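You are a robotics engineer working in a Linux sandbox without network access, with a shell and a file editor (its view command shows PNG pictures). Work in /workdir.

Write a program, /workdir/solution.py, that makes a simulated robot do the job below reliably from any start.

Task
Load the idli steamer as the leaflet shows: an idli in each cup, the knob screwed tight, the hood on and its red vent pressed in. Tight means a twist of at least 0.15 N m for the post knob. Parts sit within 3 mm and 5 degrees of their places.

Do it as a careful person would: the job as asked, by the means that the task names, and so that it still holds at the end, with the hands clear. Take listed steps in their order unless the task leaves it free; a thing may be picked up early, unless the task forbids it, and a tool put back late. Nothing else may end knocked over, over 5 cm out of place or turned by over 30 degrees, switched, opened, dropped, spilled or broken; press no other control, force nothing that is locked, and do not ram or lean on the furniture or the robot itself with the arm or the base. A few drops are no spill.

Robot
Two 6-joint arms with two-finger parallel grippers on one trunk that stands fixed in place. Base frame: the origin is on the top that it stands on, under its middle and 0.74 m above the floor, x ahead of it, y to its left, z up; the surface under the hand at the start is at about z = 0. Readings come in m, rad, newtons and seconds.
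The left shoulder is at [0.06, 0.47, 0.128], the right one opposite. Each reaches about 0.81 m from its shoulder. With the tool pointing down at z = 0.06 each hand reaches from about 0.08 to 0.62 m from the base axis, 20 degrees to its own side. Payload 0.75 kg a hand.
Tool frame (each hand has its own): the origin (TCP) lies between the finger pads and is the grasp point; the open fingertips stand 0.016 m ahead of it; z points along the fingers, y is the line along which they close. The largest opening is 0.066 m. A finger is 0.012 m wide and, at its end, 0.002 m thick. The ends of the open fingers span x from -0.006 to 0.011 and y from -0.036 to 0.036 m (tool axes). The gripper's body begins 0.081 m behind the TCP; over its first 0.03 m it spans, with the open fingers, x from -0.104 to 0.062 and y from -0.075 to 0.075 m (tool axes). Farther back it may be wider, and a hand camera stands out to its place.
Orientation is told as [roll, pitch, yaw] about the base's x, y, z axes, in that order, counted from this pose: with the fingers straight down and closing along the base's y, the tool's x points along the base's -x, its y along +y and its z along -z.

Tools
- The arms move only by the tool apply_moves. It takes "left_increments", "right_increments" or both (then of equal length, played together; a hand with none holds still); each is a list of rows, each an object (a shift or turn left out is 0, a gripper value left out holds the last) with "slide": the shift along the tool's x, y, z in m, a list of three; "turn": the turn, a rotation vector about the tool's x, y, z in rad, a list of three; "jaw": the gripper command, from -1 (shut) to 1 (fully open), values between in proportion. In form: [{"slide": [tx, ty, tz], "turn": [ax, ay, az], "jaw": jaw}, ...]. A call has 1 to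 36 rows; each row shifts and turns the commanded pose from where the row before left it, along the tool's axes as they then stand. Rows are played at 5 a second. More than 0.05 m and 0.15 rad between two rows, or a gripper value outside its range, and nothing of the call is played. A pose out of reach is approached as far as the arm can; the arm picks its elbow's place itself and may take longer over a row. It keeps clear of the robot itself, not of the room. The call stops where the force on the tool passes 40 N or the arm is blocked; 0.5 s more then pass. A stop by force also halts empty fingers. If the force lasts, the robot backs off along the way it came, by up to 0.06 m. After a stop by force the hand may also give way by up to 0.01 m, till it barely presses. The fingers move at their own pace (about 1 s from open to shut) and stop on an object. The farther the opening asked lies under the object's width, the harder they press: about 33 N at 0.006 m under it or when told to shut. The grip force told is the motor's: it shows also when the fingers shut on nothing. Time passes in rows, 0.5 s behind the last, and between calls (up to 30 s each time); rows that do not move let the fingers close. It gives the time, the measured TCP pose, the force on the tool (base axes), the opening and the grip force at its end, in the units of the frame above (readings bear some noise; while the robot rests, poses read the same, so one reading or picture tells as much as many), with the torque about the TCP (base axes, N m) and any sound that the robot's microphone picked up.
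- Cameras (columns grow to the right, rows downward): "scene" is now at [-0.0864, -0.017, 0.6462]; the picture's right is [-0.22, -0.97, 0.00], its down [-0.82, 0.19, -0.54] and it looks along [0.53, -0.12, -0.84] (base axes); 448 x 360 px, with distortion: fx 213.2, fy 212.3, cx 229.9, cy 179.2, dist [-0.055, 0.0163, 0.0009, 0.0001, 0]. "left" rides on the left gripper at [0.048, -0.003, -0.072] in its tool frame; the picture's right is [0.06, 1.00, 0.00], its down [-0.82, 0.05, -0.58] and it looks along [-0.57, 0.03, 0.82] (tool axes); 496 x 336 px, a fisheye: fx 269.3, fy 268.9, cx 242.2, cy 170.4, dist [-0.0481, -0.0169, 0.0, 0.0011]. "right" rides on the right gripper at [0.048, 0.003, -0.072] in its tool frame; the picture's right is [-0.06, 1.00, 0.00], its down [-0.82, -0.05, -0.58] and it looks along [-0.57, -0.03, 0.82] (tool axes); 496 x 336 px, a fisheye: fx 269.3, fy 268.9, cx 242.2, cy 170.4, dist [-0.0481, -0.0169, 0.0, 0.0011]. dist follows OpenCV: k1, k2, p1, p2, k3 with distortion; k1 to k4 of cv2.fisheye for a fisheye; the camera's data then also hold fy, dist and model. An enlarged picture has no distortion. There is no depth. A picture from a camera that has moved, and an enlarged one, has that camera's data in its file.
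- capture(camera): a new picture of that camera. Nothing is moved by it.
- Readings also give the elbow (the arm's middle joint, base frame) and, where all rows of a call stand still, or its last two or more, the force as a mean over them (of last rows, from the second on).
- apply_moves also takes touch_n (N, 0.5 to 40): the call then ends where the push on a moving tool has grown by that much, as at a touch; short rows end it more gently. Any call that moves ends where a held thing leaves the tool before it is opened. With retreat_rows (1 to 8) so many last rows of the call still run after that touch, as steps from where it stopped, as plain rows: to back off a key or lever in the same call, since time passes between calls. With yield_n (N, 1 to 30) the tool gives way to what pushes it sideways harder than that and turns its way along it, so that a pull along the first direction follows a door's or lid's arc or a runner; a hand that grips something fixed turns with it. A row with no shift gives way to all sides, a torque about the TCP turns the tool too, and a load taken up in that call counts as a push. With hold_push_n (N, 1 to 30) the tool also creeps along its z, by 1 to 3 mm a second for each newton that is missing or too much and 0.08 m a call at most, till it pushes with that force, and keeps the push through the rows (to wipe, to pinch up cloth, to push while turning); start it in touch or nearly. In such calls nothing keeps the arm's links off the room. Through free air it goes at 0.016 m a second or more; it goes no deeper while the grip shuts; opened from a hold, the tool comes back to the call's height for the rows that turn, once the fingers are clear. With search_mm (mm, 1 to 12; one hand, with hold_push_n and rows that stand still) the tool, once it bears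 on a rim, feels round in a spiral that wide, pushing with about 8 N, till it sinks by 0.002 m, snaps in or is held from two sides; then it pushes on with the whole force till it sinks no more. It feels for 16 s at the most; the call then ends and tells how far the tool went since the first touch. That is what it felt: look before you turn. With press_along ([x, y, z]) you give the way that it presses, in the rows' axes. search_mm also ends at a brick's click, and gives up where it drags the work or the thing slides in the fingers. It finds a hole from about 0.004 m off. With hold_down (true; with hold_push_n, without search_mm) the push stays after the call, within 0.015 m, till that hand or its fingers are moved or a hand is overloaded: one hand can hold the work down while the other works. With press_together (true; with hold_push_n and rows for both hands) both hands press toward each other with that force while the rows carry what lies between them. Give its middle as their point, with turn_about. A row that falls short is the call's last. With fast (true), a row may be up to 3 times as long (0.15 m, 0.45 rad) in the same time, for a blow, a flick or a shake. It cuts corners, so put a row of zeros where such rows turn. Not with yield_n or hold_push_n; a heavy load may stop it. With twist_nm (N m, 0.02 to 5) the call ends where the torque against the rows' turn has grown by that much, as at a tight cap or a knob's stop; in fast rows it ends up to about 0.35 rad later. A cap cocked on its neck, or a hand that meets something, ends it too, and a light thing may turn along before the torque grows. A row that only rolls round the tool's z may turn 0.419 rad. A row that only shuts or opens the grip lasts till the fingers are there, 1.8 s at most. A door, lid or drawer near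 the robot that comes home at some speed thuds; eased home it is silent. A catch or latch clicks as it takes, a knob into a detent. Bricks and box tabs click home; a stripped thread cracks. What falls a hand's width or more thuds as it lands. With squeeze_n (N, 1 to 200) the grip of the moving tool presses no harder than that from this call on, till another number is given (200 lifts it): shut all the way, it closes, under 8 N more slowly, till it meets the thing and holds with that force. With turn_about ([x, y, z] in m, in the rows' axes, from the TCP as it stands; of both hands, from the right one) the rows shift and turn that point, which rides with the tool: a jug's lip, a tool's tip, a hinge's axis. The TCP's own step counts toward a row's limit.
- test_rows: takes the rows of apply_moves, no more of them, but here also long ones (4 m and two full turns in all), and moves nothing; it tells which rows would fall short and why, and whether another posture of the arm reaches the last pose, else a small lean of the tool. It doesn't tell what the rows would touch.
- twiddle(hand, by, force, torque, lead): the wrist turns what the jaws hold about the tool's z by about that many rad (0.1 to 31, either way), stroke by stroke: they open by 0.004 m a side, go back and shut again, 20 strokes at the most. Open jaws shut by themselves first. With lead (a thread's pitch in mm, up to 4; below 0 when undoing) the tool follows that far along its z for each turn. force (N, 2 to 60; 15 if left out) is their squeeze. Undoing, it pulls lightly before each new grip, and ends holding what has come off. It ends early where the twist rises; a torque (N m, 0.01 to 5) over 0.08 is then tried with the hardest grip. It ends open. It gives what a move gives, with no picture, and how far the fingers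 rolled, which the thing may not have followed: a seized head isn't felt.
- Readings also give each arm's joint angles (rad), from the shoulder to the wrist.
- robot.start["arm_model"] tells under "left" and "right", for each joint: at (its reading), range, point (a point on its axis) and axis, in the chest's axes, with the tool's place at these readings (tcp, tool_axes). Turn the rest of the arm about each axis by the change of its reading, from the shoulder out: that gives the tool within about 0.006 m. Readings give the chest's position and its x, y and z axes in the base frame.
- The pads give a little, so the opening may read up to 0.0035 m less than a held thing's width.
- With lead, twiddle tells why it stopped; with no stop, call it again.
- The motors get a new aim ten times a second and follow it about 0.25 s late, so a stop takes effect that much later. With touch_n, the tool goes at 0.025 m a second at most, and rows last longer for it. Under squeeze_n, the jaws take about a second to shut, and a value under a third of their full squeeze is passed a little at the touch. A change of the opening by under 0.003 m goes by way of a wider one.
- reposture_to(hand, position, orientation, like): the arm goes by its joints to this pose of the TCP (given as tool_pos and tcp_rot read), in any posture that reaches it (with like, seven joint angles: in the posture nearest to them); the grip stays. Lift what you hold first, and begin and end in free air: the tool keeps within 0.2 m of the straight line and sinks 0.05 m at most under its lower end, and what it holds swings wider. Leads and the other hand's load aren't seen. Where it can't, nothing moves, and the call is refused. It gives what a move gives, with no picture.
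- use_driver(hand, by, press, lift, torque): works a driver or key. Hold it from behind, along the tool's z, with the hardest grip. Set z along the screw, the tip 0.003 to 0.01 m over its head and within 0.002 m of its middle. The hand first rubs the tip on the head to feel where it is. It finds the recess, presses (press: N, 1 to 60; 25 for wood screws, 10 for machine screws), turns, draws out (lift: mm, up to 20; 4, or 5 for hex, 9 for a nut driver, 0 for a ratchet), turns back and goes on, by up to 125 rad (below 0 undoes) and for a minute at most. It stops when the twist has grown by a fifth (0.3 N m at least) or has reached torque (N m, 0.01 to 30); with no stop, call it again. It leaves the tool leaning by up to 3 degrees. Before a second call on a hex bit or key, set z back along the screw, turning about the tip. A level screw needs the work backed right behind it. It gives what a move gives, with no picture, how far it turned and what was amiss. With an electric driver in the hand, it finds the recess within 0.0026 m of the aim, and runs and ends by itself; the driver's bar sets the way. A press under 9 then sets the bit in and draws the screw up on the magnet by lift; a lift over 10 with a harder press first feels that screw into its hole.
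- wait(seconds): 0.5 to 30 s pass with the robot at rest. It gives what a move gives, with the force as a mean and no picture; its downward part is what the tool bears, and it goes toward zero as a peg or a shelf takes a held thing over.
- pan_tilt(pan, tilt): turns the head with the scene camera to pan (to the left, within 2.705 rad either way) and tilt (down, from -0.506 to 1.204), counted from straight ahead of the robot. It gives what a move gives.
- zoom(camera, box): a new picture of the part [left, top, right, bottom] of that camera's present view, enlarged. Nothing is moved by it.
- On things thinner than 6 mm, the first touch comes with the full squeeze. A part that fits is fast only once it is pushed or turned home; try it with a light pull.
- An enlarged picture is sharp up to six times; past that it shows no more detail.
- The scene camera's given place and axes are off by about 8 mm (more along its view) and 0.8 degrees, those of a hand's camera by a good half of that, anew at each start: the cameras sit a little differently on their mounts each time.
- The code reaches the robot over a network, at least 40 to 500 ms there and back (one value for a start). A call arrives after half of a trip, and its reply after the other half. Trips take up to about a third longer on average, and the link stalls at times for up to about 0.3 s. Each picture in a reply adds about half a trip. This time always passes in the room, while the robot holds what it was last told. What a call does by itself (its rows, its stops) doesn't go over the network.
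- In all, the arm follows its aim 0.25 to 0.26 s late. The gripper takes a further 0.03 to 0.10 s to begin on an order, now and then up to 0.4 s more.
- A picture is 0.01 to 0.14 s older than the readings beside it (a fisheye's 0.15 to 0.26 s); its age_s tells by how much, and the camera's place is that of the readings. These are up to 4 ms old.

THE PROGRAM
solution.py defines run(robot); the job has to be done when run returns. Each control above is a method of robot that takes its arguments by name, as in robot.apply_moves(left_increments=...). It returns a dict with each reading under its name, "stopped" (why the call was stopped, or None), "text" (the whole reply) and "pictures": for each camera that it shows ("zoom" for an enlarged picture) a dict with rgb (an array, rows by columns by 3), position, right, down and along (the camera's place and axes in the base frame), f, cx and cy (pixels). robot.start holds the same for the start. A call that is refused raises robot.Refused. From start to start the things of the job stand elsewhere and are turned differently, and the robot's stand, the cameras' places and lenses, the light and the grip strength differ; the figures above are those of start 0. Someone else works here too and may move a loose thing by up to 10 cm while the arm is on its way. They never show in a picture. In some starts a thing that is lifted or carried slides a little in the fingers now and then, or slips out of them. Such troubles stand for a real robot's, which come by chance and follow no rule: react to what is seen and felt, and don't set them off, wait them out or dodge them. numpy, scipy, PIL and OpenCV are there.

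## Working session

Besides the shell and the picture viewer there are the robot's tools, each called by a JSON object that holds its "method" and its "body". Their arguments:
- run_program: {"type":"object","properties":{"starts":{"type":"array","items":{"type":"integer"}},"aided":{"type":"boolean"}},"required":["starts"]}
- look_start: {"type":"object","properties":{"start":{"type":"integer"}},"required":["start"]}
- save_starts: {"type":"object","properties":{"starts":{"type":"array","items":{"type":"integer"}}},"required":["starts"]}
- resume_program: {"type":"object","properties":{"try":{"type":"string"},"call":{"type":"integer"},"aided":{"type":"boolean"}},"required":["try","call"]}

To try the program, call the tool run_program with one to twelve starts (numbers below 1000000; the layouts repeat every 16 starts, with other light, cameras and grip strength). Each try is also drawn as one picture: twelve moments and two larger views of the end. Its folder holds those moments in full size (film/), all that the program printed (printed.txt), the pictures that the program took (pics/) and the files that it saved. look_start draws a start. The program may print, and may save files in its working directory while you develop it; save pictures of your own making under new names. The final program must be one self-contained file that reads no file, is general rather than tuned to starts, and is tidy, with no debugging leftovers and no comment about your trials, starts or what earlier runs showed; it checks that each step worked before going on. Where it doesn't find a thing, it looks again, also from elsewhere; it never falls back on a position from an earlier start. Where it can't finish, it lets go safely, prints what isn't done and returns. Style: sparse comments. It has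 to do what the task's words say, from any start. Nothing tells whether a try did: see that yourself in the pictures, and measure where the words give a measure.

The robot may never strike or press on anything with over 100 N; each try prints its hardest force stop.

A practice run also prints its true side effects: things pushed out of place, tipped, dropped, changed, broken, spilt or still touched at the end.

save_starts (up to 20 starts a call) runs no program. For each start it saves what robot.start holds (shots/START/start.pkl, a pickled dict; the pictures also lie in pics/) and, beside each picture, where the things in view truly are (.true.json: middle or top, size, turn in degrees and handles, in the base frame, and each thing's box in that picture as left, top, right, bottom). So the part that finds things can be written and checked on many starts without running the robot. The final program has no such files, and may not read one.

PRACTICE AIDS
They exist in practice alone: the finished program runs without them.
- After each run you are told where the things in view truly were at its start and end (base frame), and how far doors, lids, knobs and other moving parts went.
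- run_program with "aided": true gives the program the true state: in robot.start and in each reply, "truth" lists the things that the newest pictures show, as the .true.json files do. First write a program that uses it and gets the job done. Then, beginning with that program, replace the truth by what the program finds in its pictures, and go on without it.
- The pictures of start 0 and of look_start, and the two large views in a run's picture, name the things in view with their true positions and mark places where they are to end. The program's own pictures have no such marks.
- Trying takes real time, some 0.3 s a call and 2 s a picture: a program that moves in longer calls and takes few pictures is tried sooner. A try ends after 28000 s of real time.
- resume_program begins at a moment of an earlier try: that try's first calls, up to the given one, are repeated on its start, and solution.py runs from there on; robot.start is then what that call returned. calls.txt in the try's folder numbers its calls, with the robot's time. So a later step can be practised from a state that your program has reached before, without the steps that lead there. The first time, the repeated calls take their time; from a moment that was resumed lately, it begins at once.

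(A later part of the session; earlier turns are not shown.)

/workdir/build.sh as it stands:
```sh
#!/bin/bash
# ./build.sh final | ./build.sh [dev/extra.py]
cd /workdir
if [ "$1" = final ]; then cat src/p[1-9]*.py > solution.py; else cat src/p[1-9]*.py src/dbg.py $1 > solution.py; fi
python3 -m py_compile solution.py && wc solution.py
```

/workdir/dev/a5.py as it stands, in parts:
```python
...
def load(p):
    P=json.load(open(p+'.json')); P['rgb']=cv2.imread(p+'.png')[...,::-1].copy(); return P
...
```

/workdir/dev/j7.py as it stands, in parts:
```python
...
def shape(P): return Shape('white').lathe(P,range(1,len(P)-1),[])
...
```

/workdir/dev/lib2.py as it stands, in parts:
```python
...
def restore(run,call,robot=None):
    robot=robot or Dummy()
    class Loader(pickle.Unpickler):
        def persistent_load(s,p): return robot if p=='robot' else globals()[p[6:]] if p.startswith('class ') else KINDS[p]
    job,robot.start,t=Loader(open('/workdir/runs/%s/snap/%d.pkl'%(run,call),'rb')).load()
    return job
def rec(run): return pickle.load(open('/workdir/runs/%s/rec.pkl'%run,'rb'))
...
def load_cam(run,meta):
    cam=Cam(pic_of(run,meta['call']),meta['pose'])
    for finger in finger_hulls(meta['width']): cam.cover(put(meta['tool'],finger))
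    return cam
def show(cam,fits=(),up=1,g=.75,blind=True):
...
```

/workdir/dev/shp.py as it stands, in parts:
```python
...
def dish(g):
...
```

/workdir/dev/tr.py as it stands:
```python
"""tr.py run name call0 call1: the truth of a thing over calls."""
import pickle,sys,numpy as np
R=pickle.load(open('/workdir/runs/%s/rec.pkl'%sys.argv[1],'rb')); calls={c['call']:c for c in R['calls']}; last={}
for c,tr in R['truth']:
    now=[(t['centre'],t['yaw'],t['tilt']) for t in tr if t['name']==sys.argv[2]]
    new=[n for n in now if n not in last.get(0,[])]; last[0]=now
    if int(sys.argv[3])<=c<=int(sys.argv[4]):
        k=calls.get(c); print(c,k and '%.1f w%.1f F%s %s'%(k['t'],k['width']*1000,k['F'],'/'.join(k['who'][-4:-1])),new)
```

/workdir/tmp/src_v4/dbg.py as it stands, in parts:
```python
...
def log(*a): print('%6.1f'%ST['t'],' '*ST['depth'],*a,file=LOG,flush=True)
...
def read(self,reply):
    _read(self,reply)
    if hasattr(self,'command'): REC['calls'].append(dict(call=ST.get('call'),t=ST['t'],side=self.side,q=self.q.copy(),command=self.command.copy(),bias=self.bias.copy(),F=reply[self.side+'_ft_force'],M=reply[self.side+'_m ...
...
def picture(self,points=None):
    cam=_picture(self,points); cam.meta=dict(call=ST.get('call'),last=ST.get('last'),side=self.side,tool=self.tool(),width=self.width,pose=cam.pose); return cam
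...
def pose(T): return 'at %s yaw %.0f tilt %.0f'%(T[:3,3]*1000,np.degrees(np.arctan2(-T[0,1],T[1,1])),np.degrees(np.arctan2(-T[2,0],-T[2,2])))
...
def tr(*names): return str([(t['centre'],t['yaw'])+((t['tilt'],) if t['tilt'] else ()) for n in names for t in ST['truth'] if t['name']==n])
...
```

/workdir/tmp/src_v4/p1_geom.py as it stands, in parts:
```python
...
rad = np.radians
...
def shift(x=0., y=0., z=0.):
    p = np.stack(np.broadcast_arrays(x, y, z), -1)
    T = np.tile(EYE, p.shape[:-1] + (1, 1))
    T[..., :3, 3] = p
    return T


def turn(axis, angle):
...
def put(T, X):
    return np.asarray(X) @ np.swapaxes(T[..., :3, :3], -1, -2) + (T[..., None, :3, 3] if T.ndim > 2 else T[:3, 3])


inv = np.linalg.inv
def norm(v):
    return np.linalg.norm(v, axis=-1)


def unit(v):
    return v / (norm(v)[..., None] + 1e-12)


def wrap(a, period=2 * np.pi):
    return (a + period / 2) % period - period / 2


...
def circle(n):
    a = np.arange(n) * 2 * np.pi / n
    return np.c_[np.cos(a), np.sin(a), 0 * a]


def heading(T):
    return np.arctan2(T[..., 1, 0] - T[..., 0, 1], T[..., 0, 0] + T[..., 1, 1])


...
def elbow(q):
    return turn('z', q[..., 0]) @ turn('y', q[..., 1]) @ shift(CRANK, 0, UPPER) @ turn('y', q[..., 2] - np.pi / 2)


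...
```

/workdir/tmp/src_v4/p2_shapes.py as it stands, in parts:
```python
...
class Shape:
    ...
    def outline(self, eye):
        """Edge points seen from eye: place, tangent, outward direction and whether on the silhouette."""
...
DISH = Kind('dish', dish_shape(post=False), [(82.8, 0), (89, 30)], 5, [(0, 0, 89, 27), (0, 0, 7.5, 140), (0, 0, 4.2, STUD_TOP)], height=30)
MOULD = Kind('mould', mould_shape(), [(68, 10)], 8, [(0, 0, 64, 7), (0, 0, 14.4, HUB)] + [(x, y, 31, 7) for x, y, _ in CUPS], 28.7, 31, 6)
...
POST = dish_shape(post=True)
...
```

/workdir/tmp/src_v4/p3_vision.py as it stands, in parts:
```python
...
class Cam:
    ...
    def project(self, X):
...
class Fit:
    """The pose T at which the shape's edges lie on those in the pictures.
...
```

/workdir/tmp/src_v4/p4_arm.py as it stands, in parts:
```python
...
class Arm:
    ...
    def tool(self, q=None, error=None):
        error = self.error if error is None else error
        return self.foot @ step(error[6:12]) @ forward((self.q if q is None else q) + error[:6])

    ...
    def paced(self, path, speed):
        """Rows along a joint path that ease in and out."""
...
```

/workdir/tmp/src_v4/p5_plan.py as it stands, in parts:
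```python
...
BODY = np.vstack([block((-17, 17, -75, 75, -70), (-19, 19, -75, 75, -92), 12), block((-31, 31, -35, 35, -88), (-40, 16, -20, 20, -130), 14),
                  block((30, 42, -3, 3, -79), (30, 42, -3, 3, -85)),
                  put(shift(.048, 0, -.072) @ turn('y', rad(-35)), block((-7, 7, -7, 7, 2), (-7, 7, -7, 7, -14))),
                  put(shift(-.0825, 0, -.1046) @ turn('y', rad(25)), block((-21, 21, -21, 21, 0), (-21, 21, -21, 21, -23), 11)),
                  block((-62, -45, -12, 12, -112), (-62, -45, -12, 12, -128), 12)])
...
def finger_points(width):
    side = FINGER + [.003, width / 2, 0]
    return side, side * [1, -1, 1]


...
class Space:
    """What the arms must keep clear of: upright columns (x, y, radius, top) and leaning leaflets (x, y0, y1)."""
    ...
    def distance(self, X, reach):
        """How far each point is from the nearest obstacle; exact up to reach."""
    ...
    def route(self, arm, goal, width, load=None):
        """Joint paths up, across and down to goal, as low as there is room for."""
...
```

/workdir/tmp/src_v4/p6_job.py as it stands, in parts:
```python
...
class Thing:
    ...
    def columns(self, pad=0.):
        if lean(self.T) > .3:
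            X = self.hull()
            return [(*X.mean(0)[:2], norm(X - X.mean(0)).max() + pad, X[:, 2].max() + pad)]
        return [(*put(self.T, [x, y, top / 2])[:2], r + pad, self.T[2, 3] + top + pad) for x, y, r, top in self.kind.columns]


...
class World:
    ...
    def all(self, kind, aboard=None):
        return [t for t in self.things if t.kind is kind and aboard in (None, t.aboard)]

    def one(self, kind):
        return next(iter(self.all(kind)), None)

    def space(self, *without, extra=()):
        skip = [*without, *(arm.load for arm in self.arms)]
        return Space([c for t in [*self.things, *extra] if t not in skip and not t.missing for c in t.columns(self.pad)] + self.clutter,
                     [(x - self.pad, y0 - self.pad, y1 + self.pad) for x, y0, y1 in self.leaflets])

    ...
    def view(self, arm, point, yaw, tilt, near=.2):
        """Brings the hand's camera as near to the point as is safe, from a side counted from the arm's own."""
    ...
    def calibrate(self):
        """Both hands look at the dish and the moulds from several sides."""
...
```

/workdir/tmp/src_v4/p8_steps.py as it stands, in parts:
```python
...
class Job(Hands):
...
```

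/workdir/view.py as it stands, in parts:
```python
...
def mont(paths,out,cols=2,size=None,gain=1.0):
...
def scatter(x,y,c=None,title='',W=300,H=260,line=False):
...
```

View /workdir/tmp/v.png

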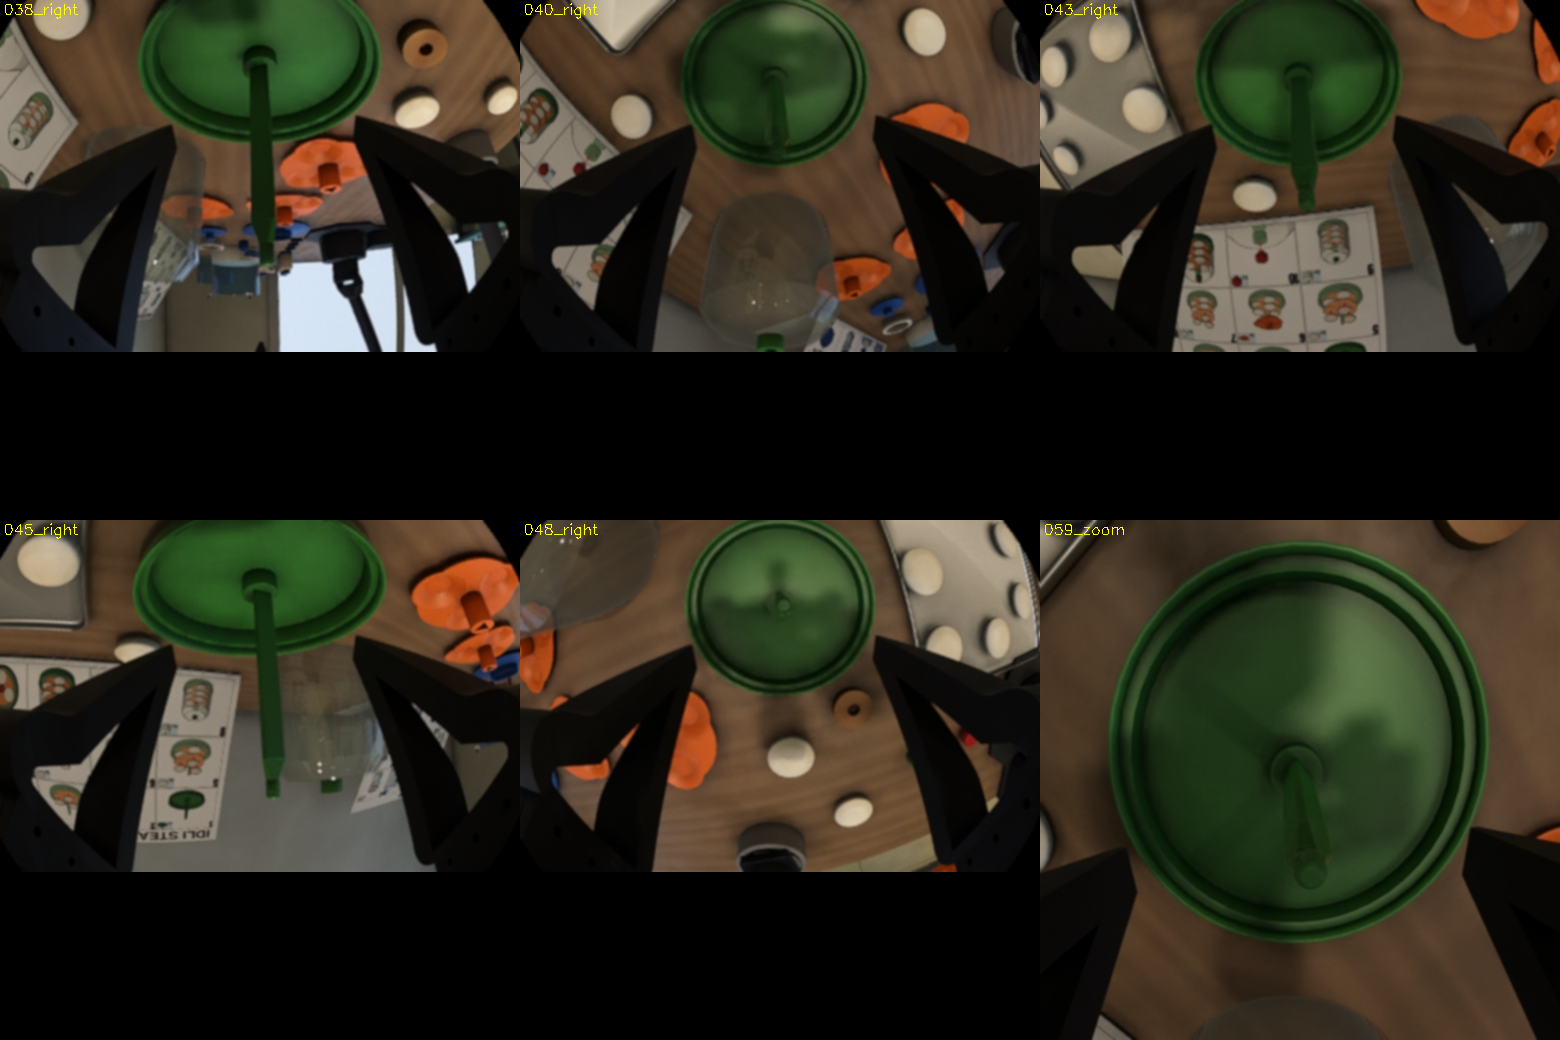

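```bash
cd /workdir && cat > dev/x6.py <<'EOF'

def DEV(robot):
    job=Job(robot); job.calibrate(); dish=job.one(DISH); arm=job.right; out=[]
    log('post',np.degrees(heading(dish.T)),tr('steamer dish'))
    for yaw,tilt in ((0,-16),(0,5),(-40,20),(40,20),(0,40),(-60,0),(60,0)):
        if job.view(arm,dish.place+[0,0,.135],yaw,tilt,.13):
            cam=arm.picture(put(dish.T,np.vstack([circle(8)*.014+[0,0,z] for z in (.115,.162)])))
            out.append((yaw,tilt,cam.meta))
    pickle.dump((out,dish.T,[t.T for t in job.all(MOULD)],ST['truth']),open('post.pkl','wb'))
EOF
./build.sh dev/x6.py
```

```text
 1856 11641 95080 solution.py
```

{"method": "run_program", "body": {"starts": [108,109,112,113,114,115], "aided": true}}

```text
start 108: the program ran to its end; ended at 112 s after 58 calls; force stops 0; side effects: none; picture: runs/019_start108/film.png
truly, at the start (base frame, m): steamer dish middle [0.312, -0.123, 0.079], turned -90.0 degrees; idli mould middle [0.209, 0.056, 0.021], turned -92.0 degrees; idli middle [0.033, -0.13, 0.011], turned -167.0 degrees; idli middle [0.206, -0.379, 0.015], turned -92.0 degrees; idli middle [0.244, -0.458, 0.015], turned -92.0 degrees; idli mould middle [0.25, 0.217, 0.021], turned -55.0 degrees; idli middle [0.149, -0.078, 0.011], turned 120.0 degrees; idli middle [0.216, -0.282, 0.015], turned 107.0 degrees; idli middle [0.437, -0.449, 0.013], turned 128.0 degrees; idli mould middle [0.415, 0.227, 0.021], turned -110.0 degrees; idli middle [0.305, -0.278, 0.016], turned -75.0 degrees; idli middle [0.454, -0.2, 0.011], turned 153.0 degrees; idli middle [0.333, -0.455, 0.015], turned -55.0 degrees; steamer hood middle [0.46, 0.05, 0.088], turned -90.0 degrees; post knob middle [0.084, -0.23, 0.011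], turned 159.0 degrees; steam vent middle [0.083, -0.314, 0.012], turned 2.0 degrees
truly, at the end (base frame, m): steamer dish middle [0.312, -0.123, 0.079], turned -90.0 degrees; idli mould middle [0.209, 0.056, 0.021], turned -92.0 degrees; idli middle [0.033, -0.13, 0.011], turned -167.0 degrees; idli middle [0.206, -0.379, 0.015], turned -92.0 degrees; idli middle [0.244, -0.458, 0.015], turned -92.0 degrees; idli mould middle [0.25, 0.217, 0.021], turned -55.0 degrees; idli middle [0.149, -0.078, 0.011], turned 120.0 degrees; idli middle [0.216, -0.282, 0.015], turned 107.0 degrees; idli middle [0.437, -0.449, 0.013], turned 128.0 degrees; idli mould middle [0.415, 0.227, 0.021], turned -110.0 degrees; idli middle [0.305, -0.278, 0.016], turned -75.0 degrees; idli middle [0.454, -0.2, 0.011], turned 153.0 degrees; idli middle [0.333, -0.455, 0.015], turned -55.0 degrees; steamer hood middle [0.46, 0.05, 0.088], turned -90.0 degrees; post knob middle [0.084, -0.23, 0.011], turned 159.0 degrees; steam vent middle [0.083, -0.314, 0.012], turned 2.0 degrees

start 109: the program ran to its end; ended at 129 s after 60 calls; force stops 0; side effects: none; picture: runs/019_start109/film.png
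truly, at the start (base frame, m): steamer dish middle [0.375, -0.16, 0.079], turned -90.0 degrees; idli mould middle [0.279, 0.01, 0.021], turned -90.0 degrees; idli middle [0.176, -0.308, 0.013], turned -175.0 degrees; idli middle [0.308, -0.326, 0.016], turned 54.0 degrees; idli middle [0.512, -0.536, 0.011], turned -76.0 degrees; idli mould middle [0.3, 0.167, 0.021], turned -55.0 degrees; idli middle [0.515, -0.339, 0.011], turned 50.0 degrees; idli middle [0.266, -0.445, 0.015], turned -8.0 degrees; idli middle [0.338, -0.508, 0.015], turned -88.0 degrees; idli mould middle [0.469, 0.195, 0.021], turned -101.0 degrees; idli middle [0.508, -0.188, 0.011], turned 85.0 degrees; idli middle [0.504, -0.43, 0.011], turned 133.0 degrees; idli middle [0.389, -0.431, 0.015], turned -17.0 degrees; steamer hood middle [0.51, 0.0, 0.088], turned -90.0 degrees; post knob middle [0.149, -0.137, 0.011], turned 160.0 degrees; steam vent middle [0.16, 0.051, 0.012], turned -144.0 degrees
truly, at the end (base frame, m): steamer dish middle [0.375, -0.16, 0.079], turned -90.0 degrees; idli mould middle [0.279, 0.01, 0.021], turned -90.0 degrees; idli middle [0.176, -0.308, 0.013], turned -175.0 degrees; idli middle [0.308, -0.326, 0.016], turned 54.0 degrees; idli middle [0.512, -0.536, 0.011], turned -76.0 degrees; idli mould middle [0.3, 0.167, 0.021], turned -55.0 degrees; idli middle [0.515, -0.339, 0.011], turned 50.0 degrees; idli middle [0.266, -0.445, 0.015], turned -8.0 degrees; idli middle [0.338, -0.508, 0.015], turned -88.0 degrees; idli mould middle [0.469, 0.195, 0.021], turned -101.0 degrees; idli middle [0.508, -0.188, 0.011], turned 85.0 degrees; idli middle [0.504, -0.43, 0.011], turned 133.0 degrees; idli middle [0.389, -0.431, 0.015], turned -17.0 degrees; steamer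 hood middle [0.51, 0.0, 0.088], turned -90.0 degrees; post knob middle [0.149, -0.137, 0.011], turned 160.0 degrees; steam vent middle [0.16, 0.051, 0.012], turned -144.0 degrees

start 112: the program ran to its end; ended at 113 s after 60 calls; force stops 0; side effects: none; picture: runs/019_start112/film.png
truly, at the start (base frame, m): steamer dish middle [0.4, -0.222, 0.079], turned -95.0 degrees; idli mould middle [0.279, -0.04, 0.021], turned -90.0 degrees; idli middle [0.307, -0.391, 0.015], turned -17.0 degrees; idli middle [0.185, -0.346, 0.013], turned -63.0 degrees; idli middle [0.495, -0.427, 0.013], turned 153.0 degrees; idli mould middle [0.3, 0.117, 0.021], turned -55.0 degrees; idli middle [0.119, -0.229, 0.011], turned -82.0 degrees; idli middle [0.34, -0.465, 0.015], turned -90.0 degrees; idli middle [0.41, -0.541, 0.015], turned 166.0 degrees; idli mould middle [0.469, 0.123, 0.021], turned -97.0 degrees; idli middle [0.405, -0.385, 0.015], turned 92.0 degrees; idli middle [0.418, -0.465, 0.015], turned -90.0 degrees; idli middle [0.028, -0.307, 0.011], turned -42.0 degrees; steamer hood middle [0.51, -0.05, 0.088], turned -90.0 degrees; post knob middle [0.249, -0.161, 0.011], turned 43.0 degrees; steam vent middle [0.534, -0.34, 0.012], turned -64.0 degrees
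truly, at the end (base frame, m): steamer dish middle [0.4, -0.222, 0.079], turned -95.0 degrees; idli mould middle [0.279, -0.04, 0.021], turned -90.0 degrees; idli middle [0.307, -0.391, 0.015], turned -17.0 degrees; idli middle [0.185, -0.346, 0.013], turned -63.0 degrees; idli middle [0.495, -0.427, 0.013], turned 153.0 degrees; idli mould middle [0.3, 0.117, 0.021], turned -55.0 degrees; idli middle [0.119, -0.229, 0.011], turned -82.0 degrees; idli middle [0.34, -0.465, 0.015], turned -90.0 degrees; idli middle [0.41, -0.541, 0.015], turned 166.0 degrees; idli mould middle [0.469, 0.123, 0.021], turned -97.0 degrees; idli middle [0.405, -0.385, 0.015], turned 92.0 degrees; idli middle [0.418, -0.465, 0.015], turned -90.0 degrees; idli middle [0.028, -0.307, 0.011], turned -42.0 degrees; steamer hood middle [0.51, -0.05, 0.088], turned -90.0 degrees; post knob middle [0.249, -0.161, 0.011], turned 43.0 degrees; steam vent middle [0.534, -0.34, 0.012], turned -64.0 degrees

start 113: the program ran to its end; ended at 134 s after 58 calls; force stops 0; side effects: none; picture: runs/019_start113/film.png
truly, at the start (base frame, m): steamer dish middle [0.375, -0.16, 0.079], turned -90.0 degrees; idli mould middle [0.279, 0.01, 0.021], turned -90.0 degrees; idli middle [0.521, -0.497, 0.011], turned -162.0 degrees; idli middle [0.24, -0.46, 0.015], turned 162.0 degrees; idli middle [0.065, -0.185, 0.011], turned -143.0 degrees; idli mould middle [0.3, 0.167, 0.021], turned -55.0 degrees; idli middle [0.512, -0.184, 0.011], turned 76.0 degrees; idli middle [0.264, -0.324, 0.015], turned -99.0 degrees; idli middle [0.44, -0.392, 0.015], turned -91.0 degrees; idli mould middle [0.463, 0.194, 0.021], turned -100.0 degrees; idli middle [0.338, -0.416, 0.015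], turned 102.0 degrees; idli middle [0.528, -0.375, 0.011], turned -79.0 degrees; idli middle [0.412, -0.311, 0.016], turned -141.0 degrees; steamer hood middle [0.51, 0.0, 0.088], turned -90.0 degrees; post knob middle [0.221, -0.097, 0.011], turned -2.0 degrees; steam vent middle [0.157, -0.087, 0.012], turned 61.0 degrees
truly, at the end (base frame, m): steamer dish middle [0.375, -0.16, 0.079], turned -90.0 degrees; idli mould middle [0.279, 0.01, 0.021], turned -90.0 degrees; idli middle [0.521, -0.497, 0.011], turned -162.0 degrees; idli middle [0.24, -0.46, 0.015], turned 162.0 degrees; idli middle [0.065, -0.185, 0.011], turned -143.0 degrees; idli mould middle [0.3, 0.167, 0.021], turned -55.0 degrees; idli middle [0.512, -0.184, 0.011], turned 76.0 degrees; idli middle [0.264, -0.324, 0.015], turned -99.0 degrees; idli middle [0.44, -0.392, 0.015], turned -91.0 degrees; idli mould middle [0.463, 0.194, 0.021], turned -100.0 degrees; idli middle [0.338, -0.416, 0.015], turned 102.0 degrees; idli middle [0.528, -0.375, 0.011], turned -79.0 degrees; idli middle [0.412, -0.311, 0.016], turned -141.0 degrees; steamer hood middle [0.51, 0.0, 0.088], turned -90.0 degrees; post knob middle [0.221, -0.097, 0.011], turned -2.0 degrees; steam vent middle [0.157, -0.087, 0.012], turned 61.0 degrees

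start 114: the program ran to its end; ended at 87 s after 46 calls; force stops 0; side effects: none; picture: runs/019_start114/film.png
truly, at the start (base frame, m): steamer dish middle [0.322, -0.121, 0.079], turned -91.0 degrees; idli mould middle [0.229, 0.06, 0.021], turned -90.0 degrees; idli middle [0.185, -0.292, 0.015], turned 106.0 degrees; idli middle [0.467, -0.184, 0.011], turned -126.0 degrees; idli middle [0.301, -0.485, 0.016], turned 91.0 degrees; idli mould middle [0.25, 0.217, 0.021], turned -55.0 degrees; idli middle [0.284, -0.303, 0.015], turned -89.0 degrees; idli middle [0.029, -0.265, 0.011], turned -153.0 degrees; idli middle [0.349, -0.277, 0.015], turned -177.0 degrees; idli mould middle [0.415, 0.227, 0.021], turned -110.0 degrees; idli middle [0.443, -0.446, 0.013], turned -73.0 degrees; idli middle [0.321, -0.383, 0.015], turned 66.0 degrees; idli middle [0.459, -0.361, 0.011], turned -77.0 degrees; steamer hood middle [0.46, 0.05, 0.088], turned -90.0 degrees; post knob middle [0.086, -0.162, 0.011], turned -101.0 degrees; steam vent middle [0.455, -0.098, 0.012], turned -118.0 degrees
truly, at the end (base frame, m): steamer dish middle [0.296, -0.096, 0.079], turned -93.0 degrees; idli mould middle [0.229, 0.06, 0.021], turned -90.0 degrees; idli middle [0.185, -0.292, 0.015], turned 106.0 degrees; idli middle [0.467, -0.184, 0.011], turned -126.0 degrees; idli middle [0.301, -0.485, 0.016], turned 91.0 degrees; idli mould middle [0.25, 0.217, 0.021], turned -55.0 degrees; idli middle [0.284, -0.303, 0.015], turned -89.0 degrees; idli middle [0.029, -0.265, 0.011], turned -153.0 degrees; idli middle [0.349, -0.277, 0.015], turned -177.0 degrees; idli mould middle [0.415, 0.227, 0.021], turned -110.0 degrees; idli middle [0.443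, -0.446, 0.013], turned -73.0 degrees; idli middle [0.321, -0.383, 0.015], turned 66.0 degrees; idli middle [0.459, -0.361, 0.011], turned -77.0 degrees; steamer hood middle [0.46, 0.05, 0.088], turned -90.0 degrees; post knob middle [0.086, -0.162, 0.011], turned -101.0 degrees; steam vent middle [0.455, -0.098, 0.012], turned -118.0 degrees
EXC      ~~~~~~~~~~~~~^^
  File "solution.py", line 1769, in g
    try: r=f(self,*a,**k)
           ~^^^^^^^^^^^^^
  File "solution.py", line 1131, in calibrate
    raise Trouble('something was moved while the cameras were checked')
<run_path>.Trouble: something was moved while the cameras were checked

start 115: the program ran to its end; ended at 144 s after 58 calls; force stops 0; side effects: none; picture: runs/019_start115/film.png
truly, at the start (base frame, m): steamer dish middle [0.345, -0.12, 0.079], turned -91.0 degrees; idli mould middle [0.242, 0.058, 0.021], turned -89.0 degrees; idli middle [0.206, -0.35, 0.015], turned -96.0 degrees; idli middle [0.366, -0.449, 0.015], turned 34.0 degrees; idli middle [0.055, -0.177, 0.011], turned 95.0 degrees; idli mould middle [0.25, 0.217, 0.021], turned -55.0 degrees; idli middle [0.086, -0.298, 0.011], turned 143.0 degrees; idli middle [0.29, -0.365, 0.015], turned -90.0 degrees; idli middle [0.227, -0.446, 0.015], turned 25.0 degrees; idli mould middle [0.418, 0.264, 0.021], turned -97.0 degrees; idli middle [-0.009, -0.317, 0.011], turned 121.0 degrees; idli middle [0.368, -0.365, 0.015], turned -90.0 degrees; idli middle [0.466, -0.334, 0.011], turned 35.0 degrees; steamer hood middle [0.46, 0.05, 0.088], turned -90.0 degrees; post knob middle [0.484, -0.147, 0.011], turned -91.0 degrees; steam vent middle [0.092, -0.028, 0.012], turned -61.0 degrees
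truly, at the end (base frame, m): steamer dish middle [0.345, -0.12, 0.079], turned -91.0 degrees; idli mould middle [0.242, 0.058, 0.021], turned -89.0 degrees; idli middle [0.206, -0.35, 0.015], turned -96.0 degrees; idli middle [0.366, -0.449, 0.015], turned 34.0 degrees; idli middle [0.055, -0.177, 0.011], turned 95.0 degrees; idli mould middle [0.25, 0.217, 0.021], turned -55.0 degrees; idli middle [0.086, -0.298, 0.011], turned 143.0 degrees; idli middle [0.29, -0.365, 0.015], turned -90.0 degrees; idli middle [0.227, -0.446, 0.015], turned 25.0 degrees; idli mould middle [0.418, 0.264, 0.021], turned -97.0 degrees; idli middle [-0.009, -0.317, 0.011], turned 121.0 degrees; idli middle [0.368, -0.365, 0.015], turned -90.0 degrees; idli middle [0.466, -0.334, 0.011], turned 35.0 degrees; steamer hood middle [0.46, 0.05, 0.088], turned -90.0 degrees; post knob middle [0.484, -0.147, 0.011], turned -91.0 degrees; steam vent middle [0.092, -0.028, 0.012], turned -61.0 degrees
```

```bash
cd /workdir && python3 dev/tr.py 019_start114 "steamer dish" 1 46 | awk '$NF!="[]"' | cut -c1-200; grep -n "go right" runs/019_start114/dbg.txt | cut -c1-120; sed -n 24,36p runs/019_start114/calls.txt; cat > dev/j12.py <<'EOF'
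exec(open('/workdir/dev/lib2.py').read())
ims=[]
for s in (108,113):
    run='019_start%d'%s; out,D,M,tr=pickle.load(open('/workdir/runs/%s/post.pkl'%run,'rb'))
    for yaw,tilt,meta in out:
        cam=load_cam(run,meta); im=show(cam,g=.6); cv2.putText(im,'%d %d %d f%d'%(s,yaw,tilt,cam.f[0]),(5,30),0,1,(0,255,255),2); ims.append(im)
mont(ims,'/workdir/tmp/v.png',5,300)
EOF
python3 dev/j12.py
```

```text
1 1.6 w65.8 F[1.1, -2.1, 0.6] park/follow/play [([0.322, -0.121, 0.079], -91.0, 0)]
24 45.0 w65.9 F[0.2, -4.2, -0.6] go/follow/play [([0.296, -0.096, 0.079], -93.0, 0)]
3:   8.6   go right at [ 300. -470.  300.] yaw -0 tilt -0 off [ 0.4 -0.7  0.6]
12:  45.0   go right at [181.   13.3 119.3] yaw 42 tilt 35 off [-0.7 -1.7 -7.4]
13:  48.8   go right at [235.1 150.9 119.3] yaw 74 tilt 35 off [-0.2 -2.  -3.2]
14:  52.2   go right at [244.7  36.7 142.1] yaw 107 tilt 10 off [ 0.1  0.8 -6.5]
15:  57.0   go right at [ 325.2 -184.   125.5] yaw 93 tilt 30 off [2.3 1.3 8.1]
16:  61.4   go right at [ 304.9 -135.4  202.9] yaw 54 tilt -0 off [-0.7 -0.8  0.2]
17:  65.2   go right at [ 273.7 -111.3  178.1] yaw -6 tilt 10 off [-1.2 -0.   0. ]
18:  70.9   go right at [ 233.8 -138.3  112.5] yaw 32 tilt 40 off [ 3.2 -1.7 -0.8]
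19:  78.7   go right at [277.8 -89.1 202.9] yaw 167 tilt -15 off [-1.3  0.8 -0.2]
20:  86.7   go right at [ 300. -470.  300.] yaw -0 tilt -0 off [-1.5  2.5  3.1]
24 45.0 s apply_moves
25 45.0 s capture
26 48.8 s apply_moves
27 48.8 s capture
28 52.2 s apply_moves
29 52.2 s capture
30 57.0 s apply_moves
31 57.0 s capture
32 61.4 s apply_moves
33 61.4 s capture
34 65.2 s apply_moves
35 65.2 s capture
36 70.9 s apply_moves
```

```bash
cd /workdir && grep -n "go right" runs/018_start114/dbg.txt | head -4 | cut -c1-120; python3 dev/moves.py 018_start114 2>&1 | tail -5; ls runs/019_start114/film
```

```text
4:   8.6   go right at [ 300. -470.  300.] yaw -0 tilt -0 off [-0.2 -0.4  0.5]
13:  43.7   go right at [180.   13.1 119.3] yaw 42 tilt 35 off [ 0.  -1.8 -6.4]
14:  47.4   go right at [233.7 150.7 119.3] yaw 74 tilt 35 off [ 0.6 -2.1 -3.7]
15:  50.8   go right at [244.1  36.8 142.1] yaw 107 tilt 10 off [ 0.1  0.7 -5.3]
018_start114 1
  167 t269 steamer dish [ 323 -121   79    0]->[ 327 -121   79    0] lower/slide/follow/play
00_0s.png
01_6s.png
02_15s.png
03_24s.png
04_29s.png
05_34s.png
06_49s.png
07_57s.png
08_65s.png
09_71s.png
10_87s.png
11_87s.png
```

View /workdir/tmp/v.png

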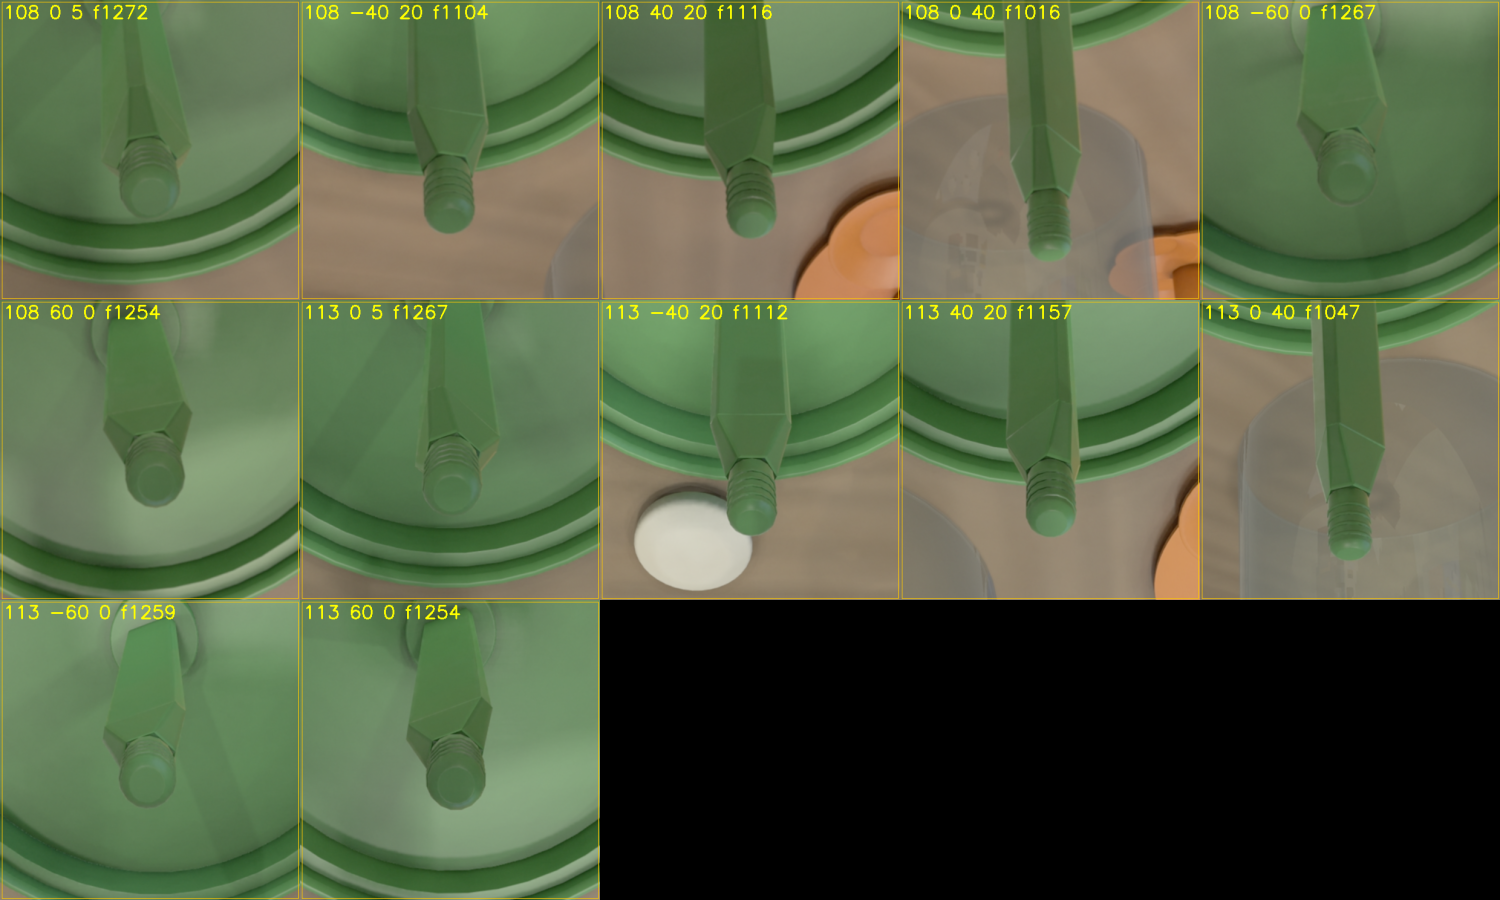

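```bash
cd /workdir && cat > dev/j13.py <<'EOF'
exec(open('/workdir/dev/lib2.py').read())
snaps=sorted(int(os.path.basename(p)[:-4]) for p in glob.glob('/workdir/runs/018_start114/snap/*.pkl')); print(snaps[:3])
job=restore('018_start114',snaps[1]); arm=job.right; job.pad=.04; true_err=arm.error.copy(); arm.error=np.zeros(18)
R=rec('019_start114'); c=[k for k in R['calls'] if k['side']=='right' and k['call']<=24]
arm.q=c[-2]['q']; goal=arm.tool(c[-1]['q']); print(c[-2]['call'],c[-1]['call'],c[-1]['t']-max(k['t'] for k in R['calls'] if k['call']<24))
legs=job.space().route(arm,goal,arm.width); path=np.vstack([arm.paced(l,.16) for l in legs]); print(len(path)/5)
arm.error=true_err; d=job.one(DISH); sp=Space(d.columns(),[]); sp.columns=np.array(d.columns())
for q in path[::2]:
    T=arm.tool(q); P=put(T,np.vstack([*finger_points(.066),BODY])); fore=put(arm.foot@elbow(q),np.outer(np.linspace(0,.3,9),[1,0,0]))
    print((T[:3,3]*1000).round(),'hand %.0f fore axis %.0f'%(sp.distance(P,.3).min()*1000,sp.distance(fore,.3).min()*1000))
EOF
python3 dev/j13.py
```

```text
[0, 46, 75]
4 24 4.799999999999997
4.2
[ 300. -460.  299.] hand 284 fore axis 431
[ 297. -433.  282.] hand 268 fore axis 428
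[ 286. -386.  253.] hand 237 fore axis 404
[ 287. -330.  224.] hand 183 fore axis 353
[ 285. -272.  200.] hand 124 fore axis 305
[ 270. -215.  177.] hand 81 fore axis 268
[ 245. -160.  156.] hand 77 fore axis 248
[ 228. -101.  141.] hand 61 fore axis 235
[207. -42. 127.] hand 84 fore axis 240
[187.  -3. 119.] hand 93 fore axis 255
[178.  13. 115.] hand 98 fore axis 264
```

```bash
cd /workdir && cat > dev/j14.py <<'EOF'
exec(open('/workdir/dev/lib2.py').read())
ims=[]
for s in (108,109,112,113,115):
    run='019_start%d'%s; out,D,M,tr=pickle.load(open('/workdir/runs/%s/post.pkl'%run,'rb')); R=rec(run)
    T0=R['truth'][0][1]+R['truth'][3][1]; ty=[t for t in T0 if t['name']=='steamer dish'][0]['yaw']+90
    dd=[]
    for m in M:
        t=min([t for t in T0 if t['name']=='idli mould'],key=lambda t:norm(np.array(t['centre'][:2])-m[:2,3])); dd.append(wrap(np.degrees(heading(m))-t['yaw']-90,120))
    true=ty+np.mean(dd); print(s,'true %.1f (frame %s) coarse err %.1f'%(true,np.round(dd,1),wrap(np.degrees(heading(D))-true,120)))
    row=[]
    for yaw,tilt,meta in out:
        cam=load_cam(run,meta); P=shift(0,0,.135)
        fits=[Fit([cam],POST,D@turn('z',rad(a)),[24,16,10,6,4,3,3],(.003,.003,.003,.005,.005,.2),pivot=P) for a in (-12,0,12)]
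        row.append('(%d,%d) '%(yaw,tilt)+' '.join('%.1f/%.2f'%(wrap(np.degrees(heading(f.T))-true,120),f.share) for f in fits))
        if s==108: ims.append(show(cam,[fits[1]],g=.6))
    print('   '+'\n   '.join(row))
mont(ims,'/workdir/tmp/v.png',3,500)
EOF
python3 dev/j14.py
```

```text
108 true 0.3 (frame [0.3 0.2 0.2]) coarse err -0.2
   (0,5) -15.1/0.74 -0.3/0.77 5.1/0.75
   (-40,20) -10.2/0.84 -2.7/0.87 9.4/0.80
   (40,20) -5.4/0.84 -1.3/0.87 13.7/0.94
   (0,40) 0.0/0.97 0.1/0.96 0.1/0.96
   (-60,0) -6.3/0.86 0.2/0.93 12.1/0.83
   (60,0) -12.5/0.79 -1.0/0.60 11.0/0.76
109 true -0.3 (frame [-0.3 -0.3 -0.3]) coarse err -3.6
   (0,-16) -11.1/0.78 -3.7/0.85 12.3/0.86
   (0,5) -18.4/0.68 -1.0/0.92 4.2/0.86
   (-40,20) -16.4/0.95 -2.5/0.89 12.2/0.84
   (40,20) -17.9/0.75 -12.1/0.82 7.3/0.80
   (0,40) -0.5/0.92 -0.4/0.90 -0.4/0.90
   (-60,0) -20.0/0.75 -2.0/0.89 12.5/0.72
   (60,0) -15.9/0.82 -3.7/0.59 2.6/0.83
112 true -4.9 (frame [0.  0.2 0.2]) coarse err -2.2
   (0,-16) -14.9/0.75 -2.9/0.74 8.5/0.75
   (0,5) -15.9/0.60 -0.7/0.88 10.4/0.78
   (-40,20) -19.3/0.94 -3.9/0.95 6.0/0.84
   (40,20) -13.3/0.88 -3.7/0.85 9.6/0.79
   (0,40) -0.6/0.87 -0.7/0.91 -0.7/0.91
   (-60,0) -14.1/0.54 -1.5/0.49 7.7/0.61
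   (60,0) -10.4/0.55 1.2/0.59 12.5/0.46
113 true 0.6 (frame [0.4 1.  0.4]) coarse err 3.7
   (0,5) -10.4/0.80 2.7/0.79 13.0/0.67
   (-40,20) -4.3/0.93 4.1/0.83 18.0/0.84
   (40,20) -11.8/0.84 1.9/0.76 17.8/0.78
   (0,40) -0.3/0.89 -0.3/0.89 21.2/0.94
   (-60,0) -3.9/0.70 2.0/0.86 16.2/0.83
   (60,0) -7.8/0.67 5.3/0.72 17.6/0.73
115 true -1.0 (frame [-0.3  0.2  0. ]) coarse err 6.5
   (0,5) -7.5/0.88 5.2/0.77 14.5/0.65
   (-40,20) -2.7/0.92 9.0/0.85 20.1/0.88
   (40,20) -4.6/0.85 -1.1/0.89 19.0/0.80
   (0,40) 0.2/0.85 0.9/0.90 1.0/0.90
   (-60,0) -2.3/0.55 5.6/0.77 18.2/0.71
   (60,0) -6.8/0.71 8.6/0.62 20.9/0.54
```

```bash
cd /workdir && cat > dev/j15.py <<'EOF'
exec(open('/workdir/dev/lib2.py').read())
from view import scatter
def sharpness(cam,shape,T):
    X,tangent,_,rim=shape.outline(put(inv(T),cam.pose[:3,3]))
    uv=cam.project(put(T,X)); normal=unit(cam.project(put(T,X+tangent*1e-4))-uv)[:,::-1]*[1,-1]
    rgb,seen=cam.read(uv[:,None]+np.c_[[-1.5,1.5]]*normal[:,None])
    return np.minimum(norm(rgb[:,0]-rgb[:,1]),CAP)[seen.all(1)].mean()
CAP=8
ims=[]; Y=np.arange(-60,60,2.)
for s in (108,109,112,113,115):
    run='019_start%d'%s; out,D,M,tr=pickle.load(open('/workdir/runs/%s/post.pkl'%run,'rb')); R=rec(run)
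    T0=R['truth'][0][1]+R['truth'][3][1]; ty=[t for t in T0 if t['name']=='steamer dish'][0]['yaw']+90
    tot=[]; t0=time.time(); row=[]
    for yaw,tilt,meta in out:
        if tilt<0: continue
        cam=load_cam(run,meta); P=shift(0,0,.135); prior=(.003,.003,.003,.003,.003,.001)
        base=Fit([cam],POST,D,[24,16,10,6],prior,pivot=P).T; base=base@turn('z',-heading(base))
        fits=[Fit([cam],POST,base@turn('z',rad(ty+a)),[8,3],prior,pivot=P) for a in Y]
        sc=np.array([sharpness(cam,POST,f.T) for f in fits]); tot.append(sc); row.append('(%d,%d) %d'%(yaw,tilt,Y[sc.argmax()]))
        ims.append(scatter(Y,sc,title='%d %d %d'%(s,yaw,tilt),W=220,H=150))
    ims.append(scatter(Y,np.sum(tot,0),title='sum',W=220,H=150)); print(s,row,'sum',Y[np.sum(tot,0).argmax()],'%.0f s'%(time.time()-t0))
mont(ims,'/workdir/tmp/v.png',7,220)
EOF
python3 dev/j15.py
```

```text
108 ['(0,5) 0', '(-40,20) -4', '(40,20) 0', '(0,40) 0', '(-60,0) -2', '(60,0) -2'] sum 0.0 9 s
109 ['(0,5) 0', '(-40,20) 2', '(40,20) 0', '(0,40) 0', '(-60,0) -8', '(60,0) 4'] sum 0.0 11 s
112 ['(0,5) 0', '(-40,20) 0', '(40,20) -4', '(0,40) 0', '(-60,0) -12', '(60,0) -16'] sum 0.0 9 s
113 ['(0,5) 0', '(-40,20) 0', '(40,20) -2', '(0,40) 0', '(-60,0) -2', '(60,0) 6'] sum 0.0 9 s
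115 ['(0,5) 0', '(-40,20) -4', '(40,20) 0', '(0,40) 2', '(-60,0) 0', '(60,0) 0'] sum 0.0 9 s
```

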